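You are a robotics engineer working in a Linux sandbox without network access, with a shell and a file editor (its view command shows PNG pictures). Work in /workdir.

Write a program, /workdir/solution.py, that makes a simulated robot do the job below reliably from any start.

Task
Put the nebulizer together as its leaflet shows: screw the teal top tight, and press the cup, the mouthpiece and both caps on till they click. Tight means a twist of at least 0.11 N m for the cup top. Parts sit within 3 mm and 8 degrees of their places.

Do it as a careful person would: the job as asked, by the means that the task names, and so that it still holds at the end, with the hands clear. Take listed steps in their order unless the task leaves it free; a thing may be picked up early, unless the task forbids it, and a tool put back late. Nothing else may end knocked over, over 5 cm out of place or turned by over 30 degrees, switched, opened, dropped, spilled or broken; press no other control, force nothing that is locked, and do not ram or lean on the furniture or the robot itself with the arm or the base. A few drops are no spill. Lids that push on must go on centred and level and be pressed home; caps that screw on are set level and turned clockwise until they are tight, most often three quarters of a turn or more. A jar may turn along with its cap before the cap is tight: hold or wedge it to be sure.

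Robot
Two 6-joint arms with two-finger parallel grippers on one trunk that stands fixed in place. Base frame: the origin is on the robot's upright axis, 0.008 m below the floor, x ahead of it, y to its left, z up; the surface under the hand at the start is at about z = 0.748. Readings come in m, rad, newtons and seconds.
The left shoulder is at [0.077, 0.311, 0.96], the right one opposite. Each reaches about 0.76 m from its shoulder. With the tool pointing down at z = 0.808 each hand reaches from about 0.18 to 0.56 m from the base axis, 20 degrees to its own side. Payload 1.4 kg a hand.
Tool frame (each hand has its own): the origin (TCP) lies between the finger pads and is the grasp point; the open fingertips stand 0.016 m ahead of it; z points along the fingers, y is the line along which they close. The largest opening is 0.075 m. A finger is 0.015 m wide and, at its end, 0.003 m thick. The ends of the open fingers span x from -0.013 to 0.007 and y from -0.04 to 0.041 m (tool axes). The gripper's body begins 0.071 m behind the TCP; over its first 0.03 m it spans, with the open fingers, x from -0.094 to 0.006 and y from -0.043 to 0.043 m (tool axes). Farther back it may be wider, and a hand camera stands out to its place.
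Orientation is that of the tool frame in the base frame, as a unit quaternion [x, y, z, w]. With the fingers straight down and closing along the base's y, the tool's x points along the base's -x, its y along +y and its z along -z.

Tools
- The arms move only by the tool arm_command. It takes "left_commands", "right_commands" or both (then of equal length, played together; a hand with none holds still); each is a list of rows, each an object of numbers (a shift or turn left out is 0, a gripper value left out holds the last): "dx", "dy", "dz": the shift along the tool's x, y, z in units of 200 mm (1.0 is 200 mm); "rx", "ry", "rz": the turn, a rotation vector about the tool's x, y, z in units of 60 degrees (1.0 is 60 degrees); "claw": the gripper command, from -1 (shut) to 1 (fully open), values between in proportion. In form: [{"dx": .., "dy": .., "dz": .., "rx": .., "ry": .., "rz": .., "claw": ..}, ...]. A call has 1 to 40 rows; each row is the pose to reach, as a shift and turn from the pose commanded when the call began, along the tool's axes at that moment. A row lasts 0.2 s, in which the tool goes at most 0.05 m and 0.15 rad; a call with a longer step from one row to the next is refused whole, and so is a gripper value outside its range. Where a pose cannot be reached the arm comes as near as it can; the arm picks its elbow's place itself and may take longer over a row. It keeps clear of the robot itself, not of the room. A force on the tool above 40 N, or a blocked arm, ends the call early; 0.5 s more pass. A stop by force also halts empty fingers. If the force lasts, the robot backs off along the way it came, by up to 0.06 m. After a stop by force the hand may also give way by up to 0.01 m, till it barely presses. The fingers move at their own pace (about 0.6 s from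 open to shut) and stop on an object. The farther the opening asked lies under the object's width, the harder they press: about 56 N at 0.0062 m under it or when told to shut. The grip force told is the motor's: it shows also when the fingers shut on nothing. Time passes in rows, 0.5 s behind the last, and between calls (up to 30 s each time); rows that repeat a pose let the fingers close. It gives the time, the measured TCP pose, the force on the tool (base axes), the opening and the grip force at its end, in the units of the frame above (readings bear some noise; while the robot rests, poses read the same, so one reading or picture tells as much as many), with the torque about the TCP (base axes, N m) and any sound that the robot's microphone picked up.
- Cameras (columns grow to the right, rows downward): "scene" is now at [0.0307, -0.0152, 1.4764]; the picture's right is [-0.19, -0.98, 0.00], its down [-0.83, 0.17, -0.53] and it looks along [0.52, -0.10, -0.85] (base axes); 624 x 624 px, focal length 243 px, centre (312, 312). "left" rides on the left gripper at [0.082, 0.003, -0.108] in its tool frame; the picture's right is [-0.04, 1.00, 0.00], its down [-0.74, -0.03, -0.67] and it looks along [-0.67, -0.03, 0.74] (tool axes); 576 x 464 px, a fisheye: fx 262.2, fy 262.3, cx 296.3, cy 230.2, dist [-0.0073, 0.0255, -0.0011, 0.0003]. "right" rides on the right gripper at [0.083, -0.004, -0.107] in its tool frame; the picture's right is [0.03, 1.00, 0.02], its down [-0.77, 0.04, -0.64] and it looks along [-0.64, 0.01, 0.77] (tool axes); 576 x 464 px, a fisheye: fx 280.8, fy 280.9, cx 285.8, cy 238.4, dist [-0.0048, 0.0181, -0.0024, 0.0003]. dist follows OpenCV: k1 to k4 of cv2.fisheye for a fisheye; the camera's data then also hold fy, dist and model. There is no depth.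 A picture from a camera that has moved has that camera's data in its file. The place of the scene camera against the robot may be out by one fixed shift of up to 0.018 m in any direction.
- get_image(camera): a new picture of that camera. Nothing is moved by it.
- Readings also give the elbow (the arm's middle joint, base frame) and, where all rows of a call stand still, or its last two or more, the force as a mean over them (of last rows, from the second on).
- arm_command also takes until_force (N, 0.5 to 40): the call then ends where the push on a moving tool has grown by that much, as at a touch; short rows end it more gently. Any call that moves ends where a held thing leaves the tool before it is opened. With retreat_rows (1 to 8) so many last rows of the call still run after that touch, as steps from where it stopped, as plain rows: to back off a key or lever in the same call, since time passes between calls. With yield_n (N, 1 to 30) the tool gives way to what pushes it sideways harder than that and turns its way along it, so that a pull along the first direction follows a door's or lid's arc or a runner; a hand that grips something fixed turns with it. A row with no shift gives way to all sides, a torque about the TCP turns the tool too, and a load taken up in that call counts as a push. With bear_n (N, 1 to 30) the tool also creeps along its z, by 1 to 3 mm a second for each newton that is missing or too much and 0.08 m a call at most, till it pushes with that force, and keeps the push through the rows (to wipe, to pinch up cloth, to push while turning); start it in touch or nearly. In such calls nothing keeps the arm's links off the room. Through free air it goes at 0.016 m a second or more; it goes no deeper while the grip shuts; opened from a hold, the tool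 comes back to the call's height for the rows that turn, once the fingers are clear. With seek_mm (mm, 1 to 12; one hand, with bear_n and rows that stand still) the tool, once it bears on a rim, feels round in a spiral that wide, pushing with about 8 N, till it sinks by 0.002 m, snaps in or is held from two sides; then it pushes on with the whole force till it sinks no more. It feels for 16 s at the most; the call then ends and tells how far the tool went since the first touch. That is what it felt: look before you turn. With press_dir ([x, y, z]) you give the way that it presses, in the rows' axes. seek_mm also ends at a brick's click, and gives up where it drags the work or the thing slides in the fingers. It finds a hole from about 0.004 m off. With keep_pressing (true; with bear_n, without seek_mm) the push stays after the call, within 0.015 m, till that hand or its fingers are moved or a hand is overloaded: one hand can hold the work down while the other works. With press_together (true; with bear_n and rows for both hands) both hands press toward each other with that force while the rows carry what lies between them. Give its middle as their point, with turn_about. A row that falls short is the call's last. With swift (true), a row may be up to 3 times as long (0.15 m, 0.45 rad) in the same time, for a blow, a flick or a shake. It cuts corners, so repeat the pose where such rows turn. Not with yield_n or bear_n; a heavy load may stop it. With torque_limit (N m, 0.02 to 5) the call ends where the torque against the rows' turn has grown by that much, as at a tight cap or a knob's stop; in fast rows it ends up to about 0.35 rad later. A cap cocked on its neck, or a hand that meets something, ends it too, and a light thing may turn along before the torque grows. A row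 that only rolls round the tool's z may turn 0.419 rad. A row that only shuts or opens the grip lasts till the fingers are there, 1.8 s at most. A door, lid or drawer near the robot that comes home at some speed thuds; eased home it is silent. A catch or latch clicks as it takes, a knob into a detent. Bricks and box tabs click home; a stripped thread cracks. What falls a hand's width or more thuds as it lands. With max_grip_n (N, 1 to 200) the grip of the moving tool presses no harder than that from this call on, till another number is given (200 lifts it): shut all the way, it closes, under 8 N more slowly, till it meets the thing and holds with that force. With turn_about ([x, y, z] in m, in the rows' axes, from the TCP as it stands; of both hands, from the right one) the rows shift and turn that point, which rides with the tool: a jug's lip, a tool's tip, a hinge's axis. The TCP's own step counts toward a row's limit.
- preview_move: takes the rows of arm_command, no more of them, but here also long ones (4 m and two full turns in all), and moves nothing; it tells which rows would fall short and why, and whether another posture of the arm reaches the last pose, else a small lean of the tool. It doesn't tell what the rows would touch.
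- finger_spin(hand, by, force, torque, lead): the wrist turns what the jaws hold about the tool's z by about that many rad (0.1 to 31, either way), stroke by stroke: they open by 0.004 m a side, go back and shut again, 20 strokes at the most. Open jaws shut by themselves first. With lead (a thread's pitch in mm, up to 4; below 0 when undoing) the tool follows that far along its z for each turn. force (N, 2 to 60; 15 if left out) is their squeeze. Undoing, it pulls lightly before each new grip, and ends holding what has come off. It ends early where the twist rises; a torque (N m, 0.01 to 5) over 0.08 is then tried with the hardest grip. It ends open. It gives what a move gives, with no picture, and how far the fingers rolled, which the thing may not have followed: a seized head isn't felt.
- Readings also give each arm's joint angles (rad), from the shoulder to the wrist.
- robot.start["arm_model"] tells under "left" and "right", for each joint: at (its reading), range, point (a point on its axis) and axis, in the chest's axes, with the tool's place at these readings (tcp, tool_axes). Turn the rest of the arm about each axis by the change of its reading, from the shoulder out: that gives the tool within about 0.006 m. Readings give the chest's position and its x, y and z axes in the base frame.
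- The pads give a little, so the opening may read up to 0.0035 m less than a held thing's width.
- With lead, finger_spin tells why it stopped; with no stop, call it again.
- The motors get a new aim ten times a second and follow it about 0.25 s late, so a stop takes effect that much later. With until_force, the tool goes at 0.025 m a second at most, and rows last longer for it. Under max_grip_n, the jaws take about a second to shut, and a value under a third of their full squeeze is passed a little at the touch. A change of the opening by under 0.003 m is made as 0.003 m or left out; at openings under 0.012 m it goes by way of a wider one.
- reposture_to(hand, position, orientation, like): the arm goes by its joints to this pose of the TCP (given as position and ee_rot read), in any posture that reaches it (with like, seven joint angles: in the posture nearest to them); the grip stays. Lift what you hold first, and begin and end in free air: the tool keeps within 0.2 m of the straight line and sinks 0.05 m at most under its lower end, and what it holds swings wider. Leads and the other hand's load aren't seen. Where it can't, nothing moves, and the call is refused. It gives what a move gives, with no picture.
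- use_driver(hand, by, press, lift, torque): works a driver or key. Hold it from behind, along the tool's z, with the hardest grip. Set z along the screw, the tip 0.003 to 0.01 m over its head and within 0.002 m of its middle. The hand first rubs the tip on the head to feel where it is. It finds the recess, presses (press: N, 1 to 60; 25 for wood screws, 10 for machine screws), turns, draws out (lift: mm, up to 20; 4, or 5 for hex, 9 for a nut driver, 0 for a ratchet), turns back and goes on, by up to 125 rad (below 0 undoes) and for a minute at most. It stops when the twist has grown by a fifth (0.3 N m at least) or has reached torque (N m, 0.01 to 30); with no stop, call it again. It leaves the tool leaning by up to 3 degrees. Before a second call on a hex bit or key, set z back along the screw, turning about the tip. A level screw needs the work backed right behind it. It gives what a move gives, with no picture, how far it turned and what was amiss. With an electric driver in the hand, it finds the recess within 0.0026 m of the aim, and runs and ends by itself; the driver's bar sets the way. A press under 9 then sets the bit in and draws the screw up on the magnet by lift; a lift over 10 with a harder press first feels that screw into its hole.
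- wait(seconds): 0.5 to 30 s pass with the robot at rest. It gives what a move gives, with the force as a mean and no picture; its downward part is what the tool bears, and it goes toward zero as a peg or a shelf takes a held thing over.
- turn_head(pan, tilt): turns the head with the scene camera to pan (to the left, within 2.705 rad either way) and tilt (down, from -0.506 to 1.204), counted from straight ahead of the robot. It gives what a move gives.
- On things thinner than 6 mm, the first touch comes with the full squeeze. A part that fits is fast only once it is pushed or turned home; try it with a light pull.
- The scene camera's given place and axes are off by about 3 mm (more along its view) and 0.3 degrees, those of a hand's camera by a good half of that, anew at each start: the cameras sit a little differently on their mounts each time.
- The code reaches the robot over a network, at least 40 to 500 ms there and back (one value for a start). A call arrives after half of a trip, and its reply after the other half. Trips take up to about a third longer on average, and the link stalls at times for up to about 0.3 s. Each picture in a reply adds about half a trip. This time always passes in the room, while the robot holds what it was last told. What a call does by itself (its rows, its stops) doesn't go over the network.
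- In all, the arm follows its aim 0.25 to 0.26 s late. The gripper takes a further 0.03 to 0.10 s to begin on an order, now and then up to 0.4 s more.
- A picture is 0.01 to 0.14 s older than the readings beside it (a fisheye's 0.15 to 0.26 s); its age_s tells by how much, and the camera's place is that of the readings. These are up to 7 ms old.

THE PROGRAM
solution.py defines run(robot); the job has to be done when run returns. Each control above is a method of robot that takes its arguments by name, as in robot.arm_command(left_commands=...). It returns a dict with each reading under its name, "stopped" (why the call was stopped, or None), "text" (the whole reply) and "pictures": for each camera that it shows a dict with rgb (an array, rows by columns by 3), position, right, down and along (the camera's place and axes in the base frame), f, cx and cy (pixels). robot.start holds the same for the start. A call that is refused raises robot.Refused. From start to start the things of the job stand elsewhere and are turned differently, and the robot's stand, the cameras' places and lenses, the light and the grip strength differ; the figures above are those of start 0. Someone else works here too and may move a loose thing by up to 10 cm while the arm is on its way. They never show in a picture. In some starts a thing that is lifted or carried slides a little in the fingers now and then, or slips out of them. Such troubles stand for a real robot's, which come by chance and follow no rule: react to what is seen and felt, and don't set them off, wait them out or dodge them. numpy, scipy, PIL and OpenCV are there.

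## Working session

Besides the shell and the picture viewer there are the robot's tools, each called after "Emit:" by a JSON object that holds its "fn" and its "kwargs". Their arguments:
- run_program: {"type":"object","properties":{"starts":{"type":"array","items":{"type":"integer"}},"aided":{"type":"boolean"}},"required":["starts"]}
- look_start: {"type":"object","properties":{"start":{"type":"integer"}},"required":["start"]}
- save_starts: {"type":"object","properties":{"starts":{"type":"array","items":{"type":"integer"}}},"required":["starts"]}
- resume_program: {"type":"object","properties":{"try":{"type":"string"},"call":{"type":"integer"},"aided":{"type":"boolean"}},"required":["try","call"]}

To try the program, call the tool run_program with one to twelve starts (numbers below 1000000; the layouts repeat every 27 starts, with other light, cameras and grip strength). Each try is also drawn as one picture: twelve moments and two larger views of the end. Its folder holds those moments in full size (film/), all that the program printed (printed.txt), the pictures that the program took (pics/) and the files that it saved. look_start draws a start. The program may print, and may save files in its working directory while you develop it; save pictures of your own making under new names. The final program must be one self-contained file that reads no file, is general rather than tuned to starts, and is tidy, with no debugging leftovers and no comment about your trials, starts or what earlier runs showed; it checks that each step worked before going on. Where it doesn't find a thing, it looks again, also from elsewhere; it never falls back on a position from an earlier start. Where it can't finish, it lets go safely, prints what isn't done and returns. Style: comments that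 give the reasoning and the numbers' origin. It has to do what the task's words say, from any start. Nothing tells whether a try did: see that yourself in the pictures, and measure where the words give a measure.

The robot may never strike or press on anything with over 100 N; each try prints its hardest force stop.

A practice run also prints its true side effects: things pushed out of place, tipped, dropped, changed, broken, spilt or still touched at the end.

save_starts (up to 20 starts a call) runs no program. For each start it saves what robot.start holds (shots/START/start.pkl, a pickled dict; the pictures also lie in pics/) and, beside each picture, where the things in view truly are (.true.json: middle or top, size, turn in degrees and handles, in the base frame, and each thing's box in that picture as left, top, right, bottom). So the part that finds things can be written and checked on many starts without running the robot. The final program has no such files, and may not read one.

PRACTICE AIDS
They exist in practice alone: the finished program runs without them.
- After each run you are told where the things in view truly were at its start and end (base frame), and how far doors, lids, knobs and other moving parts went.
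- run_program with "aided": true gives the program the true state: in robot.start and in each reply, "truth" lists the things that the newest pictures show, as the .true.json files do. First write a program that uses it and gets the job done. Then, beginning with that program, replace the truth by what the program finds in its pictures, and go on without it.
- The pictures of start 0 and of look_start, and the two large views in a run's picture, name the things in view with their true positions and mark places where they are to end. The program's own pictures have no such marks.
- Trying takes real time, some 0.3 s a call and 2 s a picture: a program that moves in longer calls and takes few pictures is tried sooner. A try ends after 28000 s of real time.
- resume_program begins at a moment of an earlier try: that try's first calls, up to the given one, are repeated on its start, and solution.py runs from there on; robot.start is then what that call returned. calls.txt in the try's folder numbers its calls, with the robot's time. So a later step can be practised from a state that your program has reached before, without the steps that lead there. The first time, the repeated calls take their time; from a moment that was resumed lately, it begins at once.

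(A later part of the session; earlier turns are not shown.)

View /tmp/m.png

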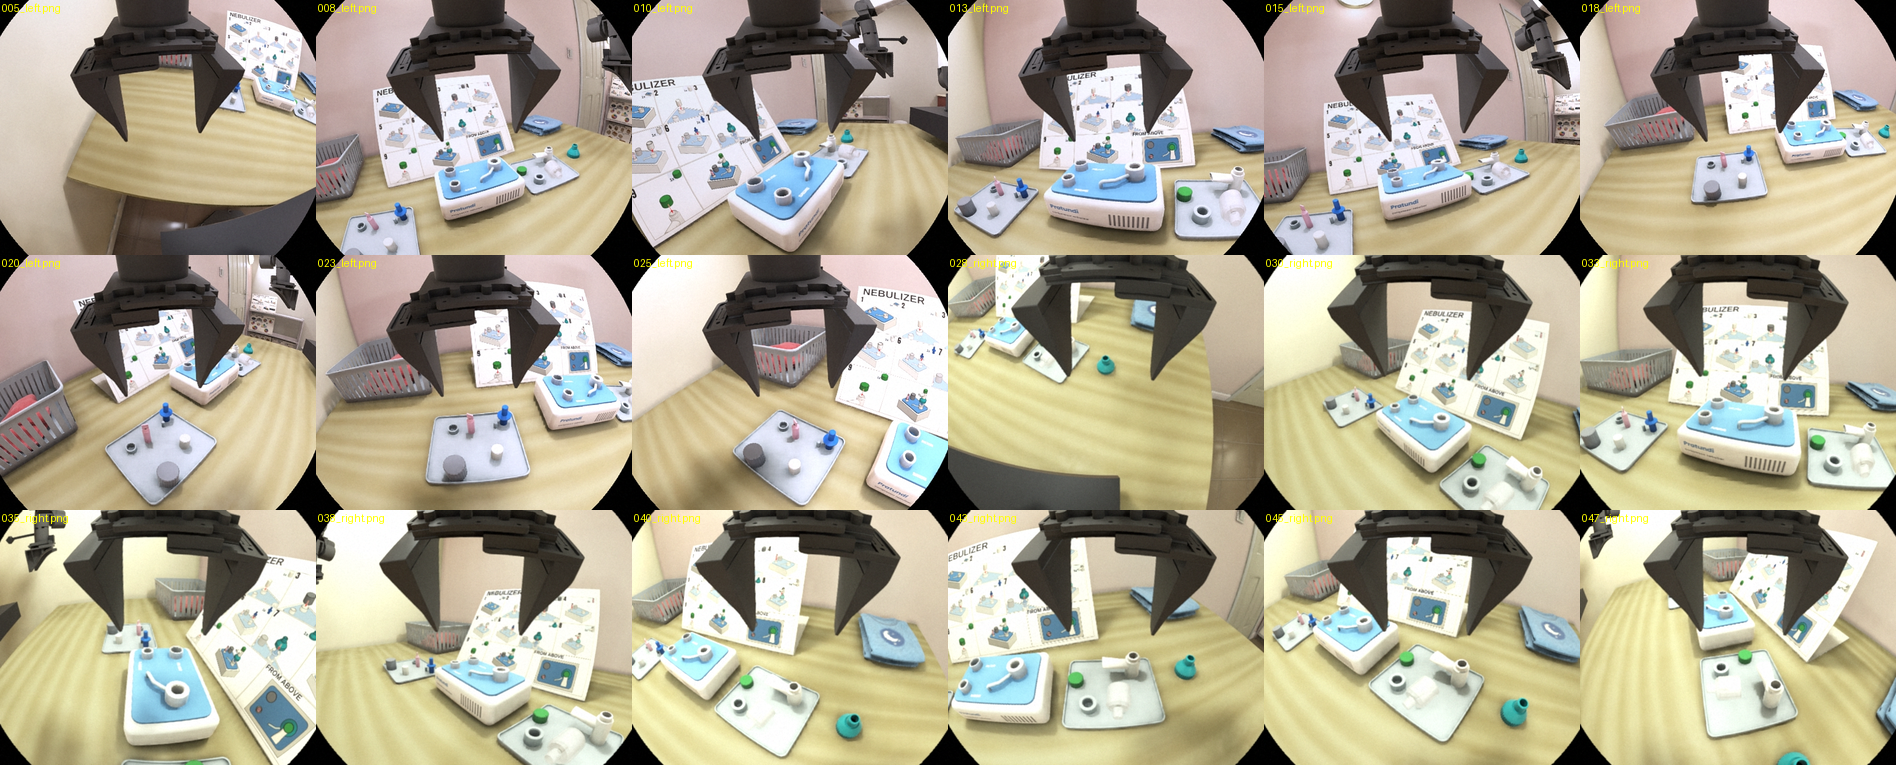

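Emit:
{"fn": "run_program", "kwargs": {"starts": [27,31,32,34,36,12,21,44,8,15], "aided": true}}

```text
start 27: the program ran to its end; ended at 78 s after 40 calls; force stops 0; side effects: none; picture: runs/010_start27/film.png
truly, at the start (base frame, m): nebulizer compressor middle [0.518, -0.033, 0.786], turned -111.0 degrees; air filter middle [0.499, 0.211, 0.764], turned 72.0 degrees; saline vial middle [0.566, 0.278, 0.775], turned 14.0 degrees; mist baffle middle [0.572, 0.175, 0.773], turned 88.0 degrees; filter cap middle [0.487, 0.273, 0.766], turned 80.0 degrees; medicine cup middle [0.42, -0.24, 0.771], turned -27.0 degrees; cup top middle [0.429, -0.293, 0.771], turned -159.0 degrees; mouthpiece middle [0.502, -0.264, 0.775], turned -178.0 degrees; valve cap middle [0.488, -0.187, 0.759], turned 169.0 degrees; nebulizer cup tray middle [0.465, -0.247, 0.757], turned -88.0 degrees; nebulizer filter tray middle [0.532, 0.221, 0.756], turned -96.0 degrees
truly, at the end (base frame, m): nebulizer compressor middle [0.518, -0.033, 0.786], turned -111.0 degrees; air filter middle [0.499, 0.211, 0.764], turned 72.0 degrees; saline vial middle [0.566, 0.278, 0.775], turned 14.0 degrees; mist baffle middle [0.572, 0.175, 0.773], turned 88.0 degrees; filter cap middle [0.487, 0.273, 0.766], turned 80.0 degrees; medicine cup middle [0.42, -0.24, 0.771], turned -27.0 degrees; cup top middle [0.429, -0.293, 0.771], turned -159.0 degrees; mouthpiece middle [0.502, -0.264, 0.775], turned -178.0 degrees; valve cap middle [0.488, -0.187, 0.759], turned 169.0 degrees; nebulizer cup tray middle [0.465, -0.247, 0.757], turned -88.0 degrees; nebulizer filter tray middle [0.532, 0.221, 0.756], turned -96.0 degrees

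start 31: the program ran to its end; ended at 73 s after 40 calls; force stops 0; side effects: none; picture: runs/010_start31/film.png
truly, at the start (base frame, m): nebulizer compressor middle [0.557, 0.043, 0.785], turned -88.0 degrees; air filter middle [0.456, 0.204, 0.763], turned 94.0 degrees; saline vial middle [0.52, 0.24, 0.774], turned 52.0 degrees; mist baffle middle [0.533, 0.177, 0.772], turned -77.0 degrees; filter cap middle [0.494, 0.282, 0.766], turned 145.0 degrees; medicine cup middle [0.531, -0.24, 0.77], turned 103.0 degrees; cup top middle [0.543, -0.343, 0.767], turned 108.0 degrees; mouthpiece middle [0.572, -0.198, 0.774], turned -158.0 degrees; valve cap middle [0.538, -0.144, 0.758], turned 95.0 degrees; nebulizer cup tray middle [0.531, -0.194, 0.757], turned -68.0 degrees; nebulizer filter tray middle [0.505, 0.241, 0.755], turned -85.0 degrees
truly, at the end (base frame, m): nebulizer compressor middle [0.557, 0.043, 0.785], turned -88.0 degrees; air filter middle [0.456, 0.204, 0.763], turned 94.0 degrees; saline vial middle [0.52, 0.24, 0.774], turned 52.0 degrees; mist baffle middle [0.533, 0.177, 0.772], turned -77.0 degrees; filter cap middle [0.494, 0.282, 0.766], turned 145.0 degrees; medicine cup middle [0.531, -0.24, 0.77], turned 103.0 degrees; cup top middle [0.543, -0.343, 0.767], turned 108.0 degrees; mouthpiece middle [0.572, -0.198, 0.774], turned -158.0 degrees; valve cap middle [0.538, -0.144, 0.758], turned 95.0 degrees; nebulizer filter tray middle [0.505, 0.241, 0.755], turned -85.0 degrees; nebulizer cup tray middle [0.531, -0.194, 0.757], turned -68.0 degrees

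start 32: the program ran to its end; ended at 79 s after 40 calls; force stops 0; side effects: none; picture: runs/010_start32/film.png
truly, at the start (base frame, m): nebulizer compressor middle [0.551, -0.011, 0.771], turned -89.0 degrees; air filter middle [0.44, 0.179, 0.748], turned -72.0 degrees; saline vial middle [0.445, 0.247, 0.76], turned 65.0 degrees; mist baffle middle [0.483, 0.19, 0.758], turned 110.0 degrees; filter cap middle [0.416, 0.277, 0.751], turned 5.0 degrees; medicine cup middle [0.52, -0.179, 0.764], turned -137.0 degrees; cup top middle [0.565, -0.333, 0.752], turned -76.0 degrees; mouthpiece middle [0.586, -0.208, 0.749], turned -177.0 degrees; valve cap middle [0.592, -0.139, 0.744], turned 167.0 degrees; nebulizer filter tray middle [0.461, 0.228, 0.741], turned -72.0 degrees; nebulizer cup tray middle [0.56, -0.212, 0.742], turned -78.0 degrees
truly, at the end (base frame, m): nebulizer compressor middle [0.551, -0.011, 0.771], turned -89.0 degrees; air filter middle [0.44, 0.179, 0.748], turned -72.0 degrees; saline vial middle [0.445, 0.247, 0.76], turned 65.0 degrees; mist baffle middle [0.483, 0.19, 0.758], turned 110.0 degrees; filter cap middle [0.416, 0.277, 0.751], turned 5.0 degrees; medicine cup middle [0.52, -0.179, 0.764], turned -137.0 degrees; cup top middle [0.565, -0.333, 0.752], turned -76.0 degrees; mouthpiece middle [0.586, -0.208, 0.749], turned -177.0 degrees; valve cap middle [0.592, -0.139, 0.744], turned 167.0 degrees; nebulizer filter tray middle [0.461, 0.228, 0.741], turned -72.0 degrees; nebulizer cup tray middle [0.56, -0.212, 0.742], turned -78.0 degrees

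start 34: the program ran to its end; ended at 70 s after 40 calls; force stops 0; side effects: none; picture: runs/010_start34/film.png
truly, at the start (base frame, m): nebulizer compressor middle [0.503, -0.004, 0.789], turned -82.0 degrees; air filter middle [0.427, 0.236, 0.766], turned -142.0 degrees; saline vial middle [0.514, 0.27, 0.778], turned 85.0 degrees; mist baffle middle [0.491, 0.202, 0.776], turned -53.0 degrees; filter cap middle [0.477, 0.282, 0.769], turned 114.0 degrees; medicine cup middle [0.456, -0.196, 0.781], turned 88.0 degrees; cup top middle [0.48, -0.256, 0.774], turned 83.0 degrees; mouthpiece middle [0.55, -0.239, 0.767], turned -92.0 degrees; valve cap middle [0.563, -0.157, 0.761], turned 131.0 degrees; nebulizer filter tray middle [0.473, 0.234, 0.759], turned -97.0 degrees; nebulizer cup tray middle [0.517, -0.228, 0.76], turned -84.0 degrees
truly, at the end (base frame, m): nebulizer compressor middle [0.503, -0.004, 0.789], turned -82.0 degrees; air filter middle [0.427, 0.236, 0.766], turned -142.0 degrees; saline vial middle [0.514, 0.27, 0.778], turned 85.0 degrees; mist baffle middle [0.491, 0.202, 0.776], turned -53.0 degrees; filter cap middle [0.477, 0.282, 0.769], turned 114.0 degrees; medicine cup middle [0.456, -0.196, 0.781], turned 88.0 degrees; cup top middle [0.48, -0.256, 0.774], turned 83.0 degrees; mouthpiece middle [0.55, -0.239, 0.767], turned -92.0 degrees; valve cap middle [0.563, -0.157, 0.761], turned 131.0 degrees; nebulizer filter tray middle [0.473, 0.234, 0.759], turned -97.0 degrees; nebulizer cup tray middle [0.517, -0.228, 0.76], turned -84.0 degrees

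start 36: the program ran to its end; ended at 73 s after 40 calls; force stops 0; side effects: none; picture: runs/010_start36/film.png
truly, at the start (base frame, m): nebulizer compressor middle [0.537, 0.055, 0.774], turned -76.0 degrees; air filter middle [0.415, 0.243, 0.751], turned 68.0 degrees; saline vial middle [0.496, 0.254, 0.763], turned 157.0 degrees; mist baffle middle [0.484, 0.197, 0.761], turned 166.0 degrees; filter cap middle [0.415, 0.292, 0.754], turned 81.0 degrees; medicine cup middle [0.49, -0.21, 0.758], turned -80.0 degrees; cup top middle [0.54, -0.332, 0.755], turned 69.0 degrees; mouthpiece middle [0.567, -0.196, 0.762], turned -174.0 degrees; valve cap middle [0.543, -0.127, 0.746], turned -87.0 degrees; nebulizer filter tray middle [0.475, 0.252, 0.743], turned -83.0 degrees; nebulizer cup tray middle [0.527, -0.18, 0.744], turned -84.0 degrees
truly, at the end (base frame, m): nebulizer compressor middle [0.537, 0.055, 0.774], turned -76.0 degrees; air filter middle [0.415, 0.243, 0.751], turned 68.0 degrees; saline vial middle [0.496, 0.254, 0.763], turned 157.0 degrees; mist baffle middle [0.484, 0.197, 0.761], turned 166.0 degrees; filter cap middle [0.415, 0.292, 0.754], turned 81.0 degrees; medicine cup middle [0.49, -0.21, 0.758], turned -80.0 degrees; cup top middle [0.54, -0.332, 0.755], turned 69.0 degrees; mouthpiece middle [0.567, -0.196, 0.762], turned -174.0 degrees; valve cap middle [0.543, -0.127, 0.746], turned -87.0 degrees; nebulizer filter tray middle [0.475, 0.252, 0.743], turned -83.0 degrees; nebulizer cup tray middle [0.527, -0.18, 0.744], turned -84.0 degrees

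start 12: the program ran to its end; ended at 77 s after 40 calls; force stops 0; side effects: none; picture: runs/010_start12/film.png
truly, at the start (base frame, m): nebulizer compressor middle [0.534, -0.083, 0.776], turned -99.0 degrees; air filter middle [0.496, 0.102, 0.751], turned -97.0 degrees; saline vial middle [0.589, 0.159, 0.764], turned -150.0 degrees; mist baffle middle [0.568, 0.124, 0.762], turned 110.0 degrees; filter cap middle [0.521, 0.177, 0.754], turned 20.0 degrees; medicine cup middle [0.477, -0.319, 0.758], turned 6.0 degrees; cup top middle [0.424, -0.339, 0.759], turned 165.0 degrees; mouthpiece middle [0.532, -0.357, 0.752], turned -78.0 degrees; valve cap middle [0.545, -0.282, 0.745], turned -133.0 degrees; nebulizer cup tray middle [0.486, -0.31, 0.744], turned -116.0 degrees
truly, at the end (base frame, m): nebulizer compressor middle [0.534, -0.083, 0.776], turned -99.0 degrees; air filter middle [0.496, 0.102, 0.751], turned -97.0 degrees; saline vial middle [0.589, 0.159, 0.764], turned -150.0 degrees; mist baffle middle [0.568, 0.124, 0.762], turned 110.0 degrees; filter cap middle [0.521, 0.177, 0.754], turned 20.0 degrees; medicine cup middle [0.477, -0.319, 0.758], turned 6.0 degrees; cup top middle [0.424, -0.339, 0.759], turned 165.0 degrees; mouthpiece middle [0.532, -0.357, 0.752], turned -78.0 degrees; valve cap middle [0.545, -0.282, 0.745], turned -133.0 degrees; nebulizer cup tray middle [0.486, -0.31, 0.744], turned -116.0 degrees

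start 21: the program ran to its end; ended at 77 s after 40 calls; force stops 0; side effects: none; picture: runs/010_start21/film.png
truly, at the start (base frame, m): nebulizer compressor middle [0.545, -0.029, 0.785], turned -107.0 degrees; air filter middle [0.551, 0.18, 0.762], turned -104.0 degrees; saline vial middle [0.57, 0.269, 0.774], turned -71.0 degrees; mist baffle middle [0.587, 0.224, 0.772], turned 98.0 degrees; filter cap middle [0.532, 0.214, 0.765], turned -59.0 degrees; medicine cup middle [0.451, -0.211, 0.769], turned 131.0 degrees; cup top middle [0.471, -0.362, 0.766], turned 159.0 degrees; mouthpiece middle [0.498, -0.251, 0.773], turned 161.0 degrees; valve cap middle [0.529, -0.175, 0.758], turned 45.0 degrees; nebulizer cup tray middle [0.47, -0.221, 0.756], turned -109.0 degrees
truly, at the end (base frame, m): nebulizer compressor middle [0.545, -0.029, 0.785], turned -107.0 degrees; air filter middle [0.551, 0.18, 0.762], turned -104.0 degrees; saline vial middle [0.57, 0.269, 0.774], turned -71.0 degrees; mist baffle middle [0.587, 0.224, 0.772], turned 98.0 degrees; filter cap middle [0.532, 0.214, 0.765], turned -59.0 degrees; medicine cup middle [0.451, -0.211, 0.769], turned 131.0 degrees; cup top middle [0.471, -0.362, 0.766], turned 159.0 degrees; mouthpiece middle [0.498, -0.251, 0.773], turned 161.0 degrees; valve cap middle [0.529, -0.175, 0.758], turned 45.0 degrees; nebulizer cup tray middle [0.47, -0.221, 0.756], turned -109.0 degrees; nebulizer filter tray middle [0.577, 0.222, 0.755], turned -95.0 degrees

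start 44: the program ran to its end; ended at 72 s after 40 calls; force stops 0; side effects: none; picture: runs/010_start44/film.png
truly, at the start (base frame, m): nebulizer compressor middle [0.508, -0.014, 0.786], turned -99.0 degrees; air filter middle [0.501, 0.184, 0.761], turned -88.0 degrees; saline vial middle [0.509, 0.329, 0.77], turned 86.0 degrees; mist baffle middle [0.579, 0.231, 0.772], turned 150.0 degrees; filter cap middle [0.499, 0.291, 0.764], turned 65.0 degrees; medicine cup middle [0.422, -0.149, 0.777], turned -51.0 degrees; cup top middle [0.44, -0.345, 0.765], turned -24.0 degrees; mouthpiece middle [0.5, -0.25, 0.774], turned 169.0 degrees; valve cap middle [0.509, -0.179, 0.756], turned 155.0 degrees; nebulizer cup tray middle [0.464, -0.222, 0.754], turned -101.0 degrees; nebulizer filter tray middle [0.538, 0.231, 0.752], turned -88.0 degrees
truly, at the end (base frame, m): nebulizer compressor middle [0.508, -0.014, 0.786], turned -99.0 degrees; air filter middle [0.501, 0.184, 0.761], turned -88.0 degrees; saline vial middle [0.509, 0.329, 0.77], turned 86.0 degrees; mist baffle middle [0.579, 0.231, 0.772], turned 150.0 degrees; filter cap middle [0.499, 0.291, 0.764], turned 65.0 degrees; medicine cup middle [0.422, -0.149, 0.777], turned -51.0 degrees; cup top middle [0.44, -0.345, 0.765], turned -24.0 degrees; mouthpiece middle [0.5, -0.25, 0.774], turned 169.0 degrees; valve cap middle [0.509, -0.179, 0.756], turned 155.0 degrees; nebulizer cup tray middle [0.464, -0.222, 0.754], turned -101.0 degrees; nebulizer filter tray middle [0.538, 0.231, 0.752], turned -88.0 degrees

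start 8: the program ran to its end; ended at 78 s after 40 calls; force stops 0; side effects: none; picture: runs/010_start8/film.png
truly, at the start (base frame, m): nebulizer compressor middle [0.56, -0.17, 0.785], turned -94.0 degrees; air filter middle [0.507, 0.022, 0.761], turned -99.0 degrees; saline vial middle [0.616, 0.105, 0.773], turned -36.0 degrees; mist baffle middle [0.573, 0.053, 0.771], turned 67.0 degrees; filter cap middle [0.507, 0.107, 0.764], turned 11.0 degrees; medicine cup middle [0.45, -0.334, 0.777], turned 38.0 degrees; cup top middle [0.419, -0.398, 0.769], turned -134.0 degrees; mouthpiece middle [0.503, -0.414, 0.773], turned 164.0 degrees; valve cap middle [0.501, -0.325, 0.756], turned 156.0 degrees; nebulizer cup tray middle [0.471, -0.385, 0.755], turned -106.0 degrees
truly, at the end (base frame, m): nebulizer compressor middle [0.56, -0.17, 0.785], turned -94.0 degrees; air filter middle [0.507, 0.022, 0.761], turned -99.0 degrees; saline vial middle [0.616, 0.105, 0.773], turned -36.0 degrees; mist baffle middle [0.573, 0.053, 0.771], turned 67.0 degrees; filter cap middle [0.507, 0.107, 0.764], turned 11.0 degrees; medicine cup middle [0.45, -0.334, 0.777], turned 38.0 degrees; cup top middle [0.419, -0.398, 0.769], turned -134.0 degrees; mouthpiece middle [0.503, -0.414, 0.773], turned 164.0 degrees; valve cap middle [0.501, -0.325, 0.756], turned 156.0 degrees; nebulizer cup tray middle [0.471, -0.385, 0.755], turned -106.0 degrees

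start 15: the program ran to its end; ended at 74 s after 40 calls; force stops 0; side effects: none; picture: runs/010_start15/film.png
truly, at the start (base frame, m): nebulizer compressor middle [0.548, 0.054, 0.785], turned -68.0 degrees; air filter middle [0.451, 0.233, 0.761], turned 168.0 degrees; saline vial middle [0.508, 0.346, 0.774], turned -2.0 degrees; mist baffle middle [0.499, 0.25, 0.772], turned -55.0 degrees; filter cap middle [0.534, 0.286, 0.764], turned 103.0 degrees; medicine cup middle [0.503, -0.143, 0.778], turned -139.0 degrees; cup top middle [0.531, -0.331, 0.765], turned -40.0 degrees; mouthpiece middle [0.581, -0.201, 0.773], turned -176.0 degrees; valve cap middle [0.558, -0.138, 0.756], turned 130.0 degrees; nebulizer filter tray middle [0.478, 0.289, 0.753], turned -100.0 degrees; nebulizer cup tray middle [0.541, -0.184, 0.755], turned -86.0 degrees
truly, at the end (base frame, m): nebulizer compressor middle [0.548, 0.054, 0.785], turned -68.0 degrees; air filter middle [0.451, 0.233, 0.761], turned 168.0 degrees; saline vial middle [0.508, 0.346, 0.774], turned -2.0 degrees; mist baffle middle [0.499, 0.25, 0.772], turned -55.0 degrees; filter cap middle [0.534, 0.286, 0.764], turned 103.0 degrees; medicine cup middle [0.503, -0.143, 0.778], turned -139.0 degrees; cup top middle [0.531, -0.331, 0.765], turned -40.0 degrees; mouthpiece middle [0.581, -0.201, 0.773], turned -176.0 degrees; valve cap middle [0.558, -0.138, 0.756], turned 130.0 degrees; nebulizer filter tray middle [0.478, 0.289, 0.753], turned -100.0 degrees; nebulizer cup tray middle [0.541, -0.184, 0.755], turned -86.0 degrees
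```

```bash
cd /workdir && wc -l src/*.py dev/*.py && cat src/a_base.py src/b_shapes.py
```

```text
  227 src/a_base.py
  133 src/b_shapes.py
  295 src/c_vision.py
  145 src/d_arm.py
  234 src/e_bench.py
  115 src/f_moves.py
   51 dev/S.py
   22 dev/an2.py
   13 dev/an3.py
   60 dev/cal1.py
   27 dev/cal2.py
   15 dev/crops.py
   34 dev/e1.py
   40 dev/e2.py
   33 dev/e3.py
   15 dev/e4.py
    9 dev/e5.py
   12 dev/ed.py
   11 dev/g1.py
   38 dev/g2.py
   16 dev/g3.py
   32 dev/g4.py
   61 dev/k0.py
   10 dev/lf.py
   15 dev/mont.py
    5 dev/run_head.py
   49 dev/sh.py
   30 dev/t1.py
    7 dev/t1b.py
   20 dev/t2.py
   24 dev/tail.py
   51 dev/v0.py
 1849 total
"""Assemble the nebulizer.

The arms are soft and read their own pose some millimetres and degrees wrong,
so everything is measured by fitting the outlines of known solids to edges in
the pictures. The compressor serves as the target that calibrates both arms.
One hand carries a part, the other watches from the side while it is lined up.

Lengths are in metres unless a table says mm; poses are 4 x 4 matrices.
"""
import itertools
from dataclasses import dataclass

import cv2
import numpy as np
from numpy.linalg import inv, norm
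from scipy.spatial import ConvexHull
from scipy.spatial.transform import Rotation

MM = 0.001
DEG = np.pi / 180
UP = np.array([0.0, 0.0, 1.0])


class Trouble(Exception):
    """A step did not work out; the text says why."""


# ------------------------------------------------------------------ geometry

def unit(v):
    return v / (norm(v, axis=-1, keepdims=True) + 1e-15)


def frame(axes, origin=(0, 0, 0)):
    pose = np.eye(4)
    pose[:3, :3], pose[:3, 3] = axes, origin
    return pose


def shift(x=0.0, y=0.0, z=0.0):
    return np.array([[1, 0, 0, x], [0, 1, 0, y], [0, 0, 1, z], [0, 0, 0, 1.0]])


def rx(angle):
    c, s = np.cos(angle), np.sin(angle)
    return np.array([[1, 0, 0, 0], [0, c, -s, 0], [0, s, c, 0], [0, 0, 0, 1]])


def ry(angle):
    c, s = np.cos(angle), np.sin(angle)
    return np.array([[c, 0, s, 0], [0, 1, 0, 0], [-s, 0, c, 0], [0, 0, 0, 1]])


def rz(angle):
    c, s = np.cos(angle), np.sin(angle)
    return np.array([[c, -s, 0, 0], [s, c, 0, 0], [0, 0, 1, 0], [0, 0, 0, 1]])


def motion(six):
    """The pose for a shift and a rotation vector."""
    return frame(cv2.Rodrigues(np.array(six[3:], float))[0], six[:3])


def twist(pose):
    """The shift and rotation vector of a pose."""
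    return np.r_[pose[:3, 3], Rotation.from_matrix(pose[:3, :3]).as_rotvec()]


def carry(pose, points):
    return points @ pose[:3, :3].T + pose[:3, 3]


def blend(start, end, share):
    """The pose that share of the straight way from start to end."""
    return start @ motion(share * twist(inv(start) @ end))


def attitude(heading, pitch):
    """Tool pointing down, then raised by pitch toward the heading."""
    return rz(heading) @ ry(np.pi - pitch)


def bearing(v):
    return np.arctan2(v[1], v[0])


def wrap(angle):
    return (angle + np.pi) % (2 * np.pi) - np.pi


def angle_between(a, b):
    return np.arccos(np.clip(unit(a) @ unit(b), -1, 1))


def thinned(points, spacing):
    return points[np.unique((points / spacing).round(), axis=0, return_index=True)[1]]


class Link:
    """A pose on a parent link. A fit may move it; give holds the standard
    deviations (mm, then degrees) of that move along and about its own axes."""

    def __init__(self, local, parent=None, give=(0,) * 6):
        self.prior, self.parent = local, parent
        self.give = np.array(give) * np.repeat([MM, DEG], 3)
        self.moved = np.zeros(6)

    @property
    def local(self):
        return self.prior @ motion(self.moved * self.give) if self.moved.any() else self.prior

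    @property
    def pose(self):
        return self.local if self.parent is None else self.parent.pose @ self.local

    def settle(self):
        self.prior, self.moved = self.local, np.zeros(6)

    def hangs_on(self, link):
        return self is link or (self.parent is not None and self.parent.hangs_on(link))


# -------------------------------------------------------------------- solids

class Hulls:
    """A body made of convex pieces, for sight lines and clearances."""

    def __init__(self, clouds):
        planes = [np.unique(ConvexHull(c).equations.round(6), axis=0) for c in clouds]
        most = max(map(len, planes))
        self.planes = np.array([np.resize(p, (most, 4)) for p in planes], np.float32).transpose(1, 0, 2)
        self.pieces = clouds
        self.corners = np.vstack(clouds)
        self.low, self.high = self.corners.min(0), self.corners.max(0)
        self.middle = (self.low + self.high) / 2
        self.radius = norm(self.corners - self.middle, axis=1).max()

    def sides(self, points):
        """How far the points lie outside of each plane: plane x piece x point."""
        return self.planes[..., :3] @ points.T.astype(np.float32) + self.planes[..., 3:]

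    def gap(self, points, most):
        """The clearance to the nearest of the points, counted up to most."""
        near = points[((points > self.low - most) & (points < self.high + most)).all(1)]
        return min(most, float(self.sides(near).max(0).min())) if len(near) else most

    def hides(self, points, eye, swell):
        """Which sight lines from the eye to the points cross the swollen body."""
        at_point, at_eye = self.sides(points) - swell, self.sides(eye[None]) - swell
        fall = at_point - at_eye
        crossing = at_point / np.where(fall == 0, -1e-9, fall)
        enter = np.where(fall > 0, crossing, 0).max(0)
        leave = np.where(fall > 0, 1, crossing).min(0)
        return (np.maximum(enter, 0) < np.minimum(leave, 1)).any(0)


class Solid(Hulls):
    """A body of lofts: rings of points that run from its foot over its top."""

    SPACING = 3 * MM

    def __init__(self, *lofts, creases_above=-1.0):
        edges, clouds, skin = [], [], []
        for rings in lofts:
            ahead = np.roll(rings, -1, 1)
            normal = unit(np.cross(ahead[1:] - rings[:-1], rings[1:] - ahead[:-1]))
            rise = np.diff(rings, axis=0)
            for i in range(1, len(rise)):
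                edges.append(np.stack([(rings[i] + ahead[i]) / 2, ahead[i] - rings[i],
                                       normal[i - 1], normal[i]], 1))
            for i, step in enumerate(rise):
                count = int(norm(step, axis=1).max() / self.SPACING + 0.99)
                rows = [rings[i] + step * (k + 0.5) / count for k in range(count)]
                skin += rows + [rings[i + 1]]
                height = -step.mean(0) @ normal[0].mean(0)
                if height > 0.1 * MM:
                    clouds.append(np.vstack(rings[i:i + 2]))
                    edges += [np.stack([row, step / count, np.roll(normal[i], 1, 0), normal[i]], 1)
                              for row in rows]
        super().__init__(clouds)
        edges = np.vstack(edges)
        bend = (edges[:, 2] * edges[:, 3]).sum(1)
        self.points, self.along, self.face_a, self.face_b = edges[bend < 0.9999].transpose(1, 0, 2)
        self.sharp = (bend[bend < 0.9999] < np.cos(50 * DEG)) & (self.points[:, 2] > creases_above)
        self.skin = thinned(np.vstack(skin), self.SPACING)

    def outline(self, eye):
        """The edge samples seen from the eye, and which of them are rims
        against a background and not just creases."""
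        to_eye = eye - self.points
        front_a, front_b = (to_eye * self.face_a).sum(1) > 0, (to_eye * self.face_b).sum(1) > 0
        rim = front_a != front_b
        seen = np.flatnonzero(rim | (self.sharp & front_a))
        seen = seen[~self.hides(self.points[seen], eye, -0.05 * MM)]
        return seen, rim[seen]


def turned(profile, x=0.0, y=0.0):
    """The loft of a (radius, height) profile about an upright axis."""
    angles = np.arange(32) * np.pi / 16
    return np.array([np.c_[x + r * np.cos(angles), y + r * np.sin(angles), np.full(32, z)]
                     for r, z in [(0, profile[0][1])] + list(profile)])


def slab(half_x, half_y, corner, profile):
    """The loft of a rounded rectangle with an (inset, height) profile."""
    centres, outward = [], []
    signs = np.array([(1, 1), (-1, 1), (-1, -1), (1, -1), (1, 1)])
    for k in range(4):
        angles = (k + np.r_[np.linspace(0, 1, 6), np.ones(14)]) * np.pi / 2
        outward.append(np.c_[np.cos(angles), np.sin(angles)])
        centres.append(np.r_[[signs[k]] * 5, np.linspace(signs[k], signs[k + 1], 16)[:-1]])
    centres, outward = np.vstack(centres) * [half_x - corner, half_y - corner], np.vstack(outward)
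    rings = [np.c_[centres + outward * (corner - inset), np.full(len(centres), z)] for inset, z in profile]
    return np.array([rings[0] * UP] + rings + [rings[-1] * UP])


def spout(sections):
    """The loft along -y of ellipses (distance, height, half width, half thickness)."""
    angles = np.arange(32) * np.pi / 16
    closed = [sections[0][:2] + (0, 0)] + list(sections) + [sections[-1][:2] + (0, 0)]
    return np.array([np.c_[-a * np.sin(angles), np.full(32, -y), z + b * np.cos(angles)]
                     for y, z, a, b in closed])


def box(xs, ys, zs):
    return np.array(list(itertools.product(xs, ys, zs)), float)


# ---------------------------------------------------------------- the things
# Shapes are in mm, measured by fitting outlines to pictures. A set of parts is
# some percent larger or smaller as a whole; that scale is measured on the spot.

@dataclass(frozen=True)
class Kind:
    """What is known beforehand about a part. Heights count from its foot."""
    profile: tuple      # (radius, height) from the foot over the top
    height: float
    grips: tuple        # (radius, lowest, highest) of the walls it may be held by
    rests: tuple        # tilts in degrees, other than upright, at which it can lie
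    colour: tuple       # log red/green, blue/green and brightness against a tray's floor
    socket: tuple       # where its axis belongs on the compressor
    seat: float         # the height of its foot over the table when it is home
    entry: float        # how far above that it first meets what takes it
    clicks: bool = False
    spout: tuple = ()


FILTER_SOCKET, VIAL_SOCKET, CUP_SOCKET = (-56.1, 26.4), (-56.1, -27.7), (48.1, 8.3)
PLATE = 61.2        # height of the compressor's blue plate
FLOOR = 4.0         # height of a tray's floor

# In the leaflet's order. Its view from above has the spout toward the
# compressor's front, which is -y of both.
KINDS = {
    "air filter": Kind(
        profile=((9.7, 0.6), (9.7, 25.3), (0, 25.3)), height=26,
        grips=((10, 1, 25),), rests=(90,), colour=(0.06, -0.06, 0.1),
        socket=FILTER_SOCKET, seat=62, entry=13),
    "filter cap": Kind(
        profile=((17.05, 0.4), (17.05, 31.3), (0, 31.3)), height=32,
        grips=((17, 1, 31),), rests=(90,), colour=(0, 0, -0.6),
        socket=FILTER_SOCKET, seat=61, entry=27, clicks=True),
    "saline vial": Kind(
        profile=((6.7, 0.4), (6.7, 34.2), (2.9, 39.3), (0, 39.3)), height=50,
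        grips=((7, 1, 34),), rests=(90,), colour=(0.35, 0.1, -0.1),
        socket=VIAL_SOCKET, seat=62, entry=13),
    "medicine cup": Kind(
        profile=((7.8, 0.3), (7.8, 15.9), (16.1, 15.9), (20, 21.8), (19.85, 55.8), (16.85, 55.8), (16.85, 22)),
        height=56, grips=((20, 22, 55),), rests=(90,), colour=(0.04, -0.02, 0.15),
        socket=CUP_SOCKET, seat=65, entry=16, clicks=True),
    "mist baffle": Kind(
        profile=((7.7, 0.4), (7.7, 23.3), (14.1, 23.3), (14.1, 23.8), (5.8, 26.2), (5.8, 45.5), (0, 45.5)),
        height=46, grips=((6, 27, 45.5),), rests=(75, 111), colour=(-0.8, 0.6, -0.6),
        socket=CUP_SOCKET, seat=86, entry=16),
    "cup top": Kind(
        profile=((24.1, 0.2), (24.1, 12), (13.9, 27), (10.3, 27), (10.3, 41.6), (7.2, 41.6), (7.2, 30)),
        height=42, grips=((10.5, 28, 41.5), (24, 1, 12)), rests=(115, 180), colour=(-1.2, 0.03, -0.5),
        socket=CUP_SOCKET, seat=111, entry=10),
    "mouthpiece": Kind(
        profile=((14.05, 0.3), (14.05, 42.2), (10.4, 42.2), (10.4, 49.8), (7.5, 49.8), (7.5, 42)), height=50,
        grips=((14, 1, 42), (10.5, 42.5, 49.5)), rests=(90, -90), colour=(0.06, -0.04, 0.05),
        socket=CUP_SOCKET, seat=139, entry=14, clicks=True,
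        spout=((8, 26.1, 8.8, 8.5), (56.2, 37.7, 13.55, 4.2))),
    "valve cap": Kind(
        profile=((14.4, 0.6), (14.4, 15.3), (0, 15.3)), height=16,
        grips=((14.5, 1, 15),), rests=(90,), colour=(-0.9, -0.8, -0.5),
        socket=CUP_SOCKET, seat=181, entry=8, clicks=True),
}

TRAYS = ("left tray", "right tray")
# A tray's ring (x, y, outer radius, inner radius, top) and peg (x, y, radius, top).
STANDS = {"small stands": ((-42, 36, 10.1, 7.3, 13), (42, 36, 3.6, 18)),
          "large stands": ((-42, -34.4, 14.8, 9.3, 21), (42, 36.4, 10.1, 19))}


def part_solid(kind, scale):
    lofts = [turned(kind.profile)] + ([spout(kind.spout)] if kind.spout else [])
    solid = Solid(*(loft * scale * MM for loft in lofts))
    if kind.height > max(z for _, z in kind.profile) + 2:
        # The vial's flat tab may face any way: it counts as an obstacle only.
        tab = turned([(6, kind.height - 5), (6, kind.height)]).reshape(-1, 3)[::3]
        solid.skin = np.vstack([solid.skin, tab * scale * MM])
    return solid


def tube(x, y, outer, inner, foot, top):
    return turned([(outer, foot), (outer, top), (inner, top), (inner, top - 2)], x, y)


def tray_solid(scale):
    return Solid(slab(85, 74.6, 12, [(0, 0), (0, 7.5), (2, 7.5)])[:-1] * scale * MM)


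def stands_solid(name, scale):
    (*ring, ring_top), (x, y, radius, top) = STANDS[name]
    lofts = tube(*ring, FLOOR, ring_top), turned([(radius, FLOOR), (radius, top), (0, top)], x, y)
    return Solid(*(loft * scale * MM for loft in lofts))


def compressor_solid(scale):
    body = [(6.2, 7), (1.8, 8.8), (0, 13.2), (0, 46.3), (1.4, 51.6), (5.2, 55.4), (10.5, 56.8)]
    lofts = (slab(95, 65, 12, body), slab(83.6, 53.4, 13.1, [(0, 56.8), (0, PLATE)]),
             tube(*FILTER_SOCKET, 13.1, 10, PLATE, 74.6), tube(*VIAL_SOCKET, 11, 7.7, PLATE, 75),
             tube(*CUP_SOCKET, 16, 8.6, PLATE, 81))
    return Solid(*(loft * scale * MM for loft in lofts), creases_above=(PLATE + 1) * scale * MM)


# --------------------------------------------------------------- the gripper
# Tool axes, mm. A finger's sections: z, front x, back x, thickness.

FINGER = ((-50, 7, -74, 22.5), (-13, 7, -27, 7), (15.3, 6, -5.7, 2.6))
WIDEST = 0.075


def finger_loft(sign):
    rings = [np.array([(front, 0, z), (front, sign * thick, z), (back, sign * thick, z), (back, 0, z)])[::sign]
             for z, front, back, thick in FINGER]
    return np.array([[rings[0].mean(0)] * 4] + rings + [[rings[-1].mean(0)] * 4]) * MM


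def finger_pieces(opening):
    pieces = []
    for sign in (1, -1):
        rings = finger_loft(sign)
        heel = np.array([(x, sign * y, z) for x, thick, z in ((-27, 7, -13), (-94, 16, -36), (-94, 25, -62), (7, 25, -62), (7, 22, -50))
                         for y in (0, thick)]) * MM
        pieces += [piece + [0, sign * opening / 2, 0] for piece in (np.vstack(rings[2:4]), np.vstack([rings[2], heel]))]
    return pieces


def body_pieces():
    """The rail block and the motor behind it."""
    return [box((-96, 7), (-46, 46), (-80, -58)) * MM, np.vstack(turned([(36, -210), (36, -75)], x=-44)[1:, ::4]) * MM]


def camera_pieces(mount):
    """The camera, a 22 mm cube behind its lens, and its stalk."""
    camera = carry(mount, box((-14, 14), (-14, 14), (-28, 3)) * MM)
    return [camera, np.vstack([camera.mean(0) + box(*[(-6 * MM, 6 * MM)] * 3), box((-10,), (-6, 6), (-128, -110)) * MM])]
```

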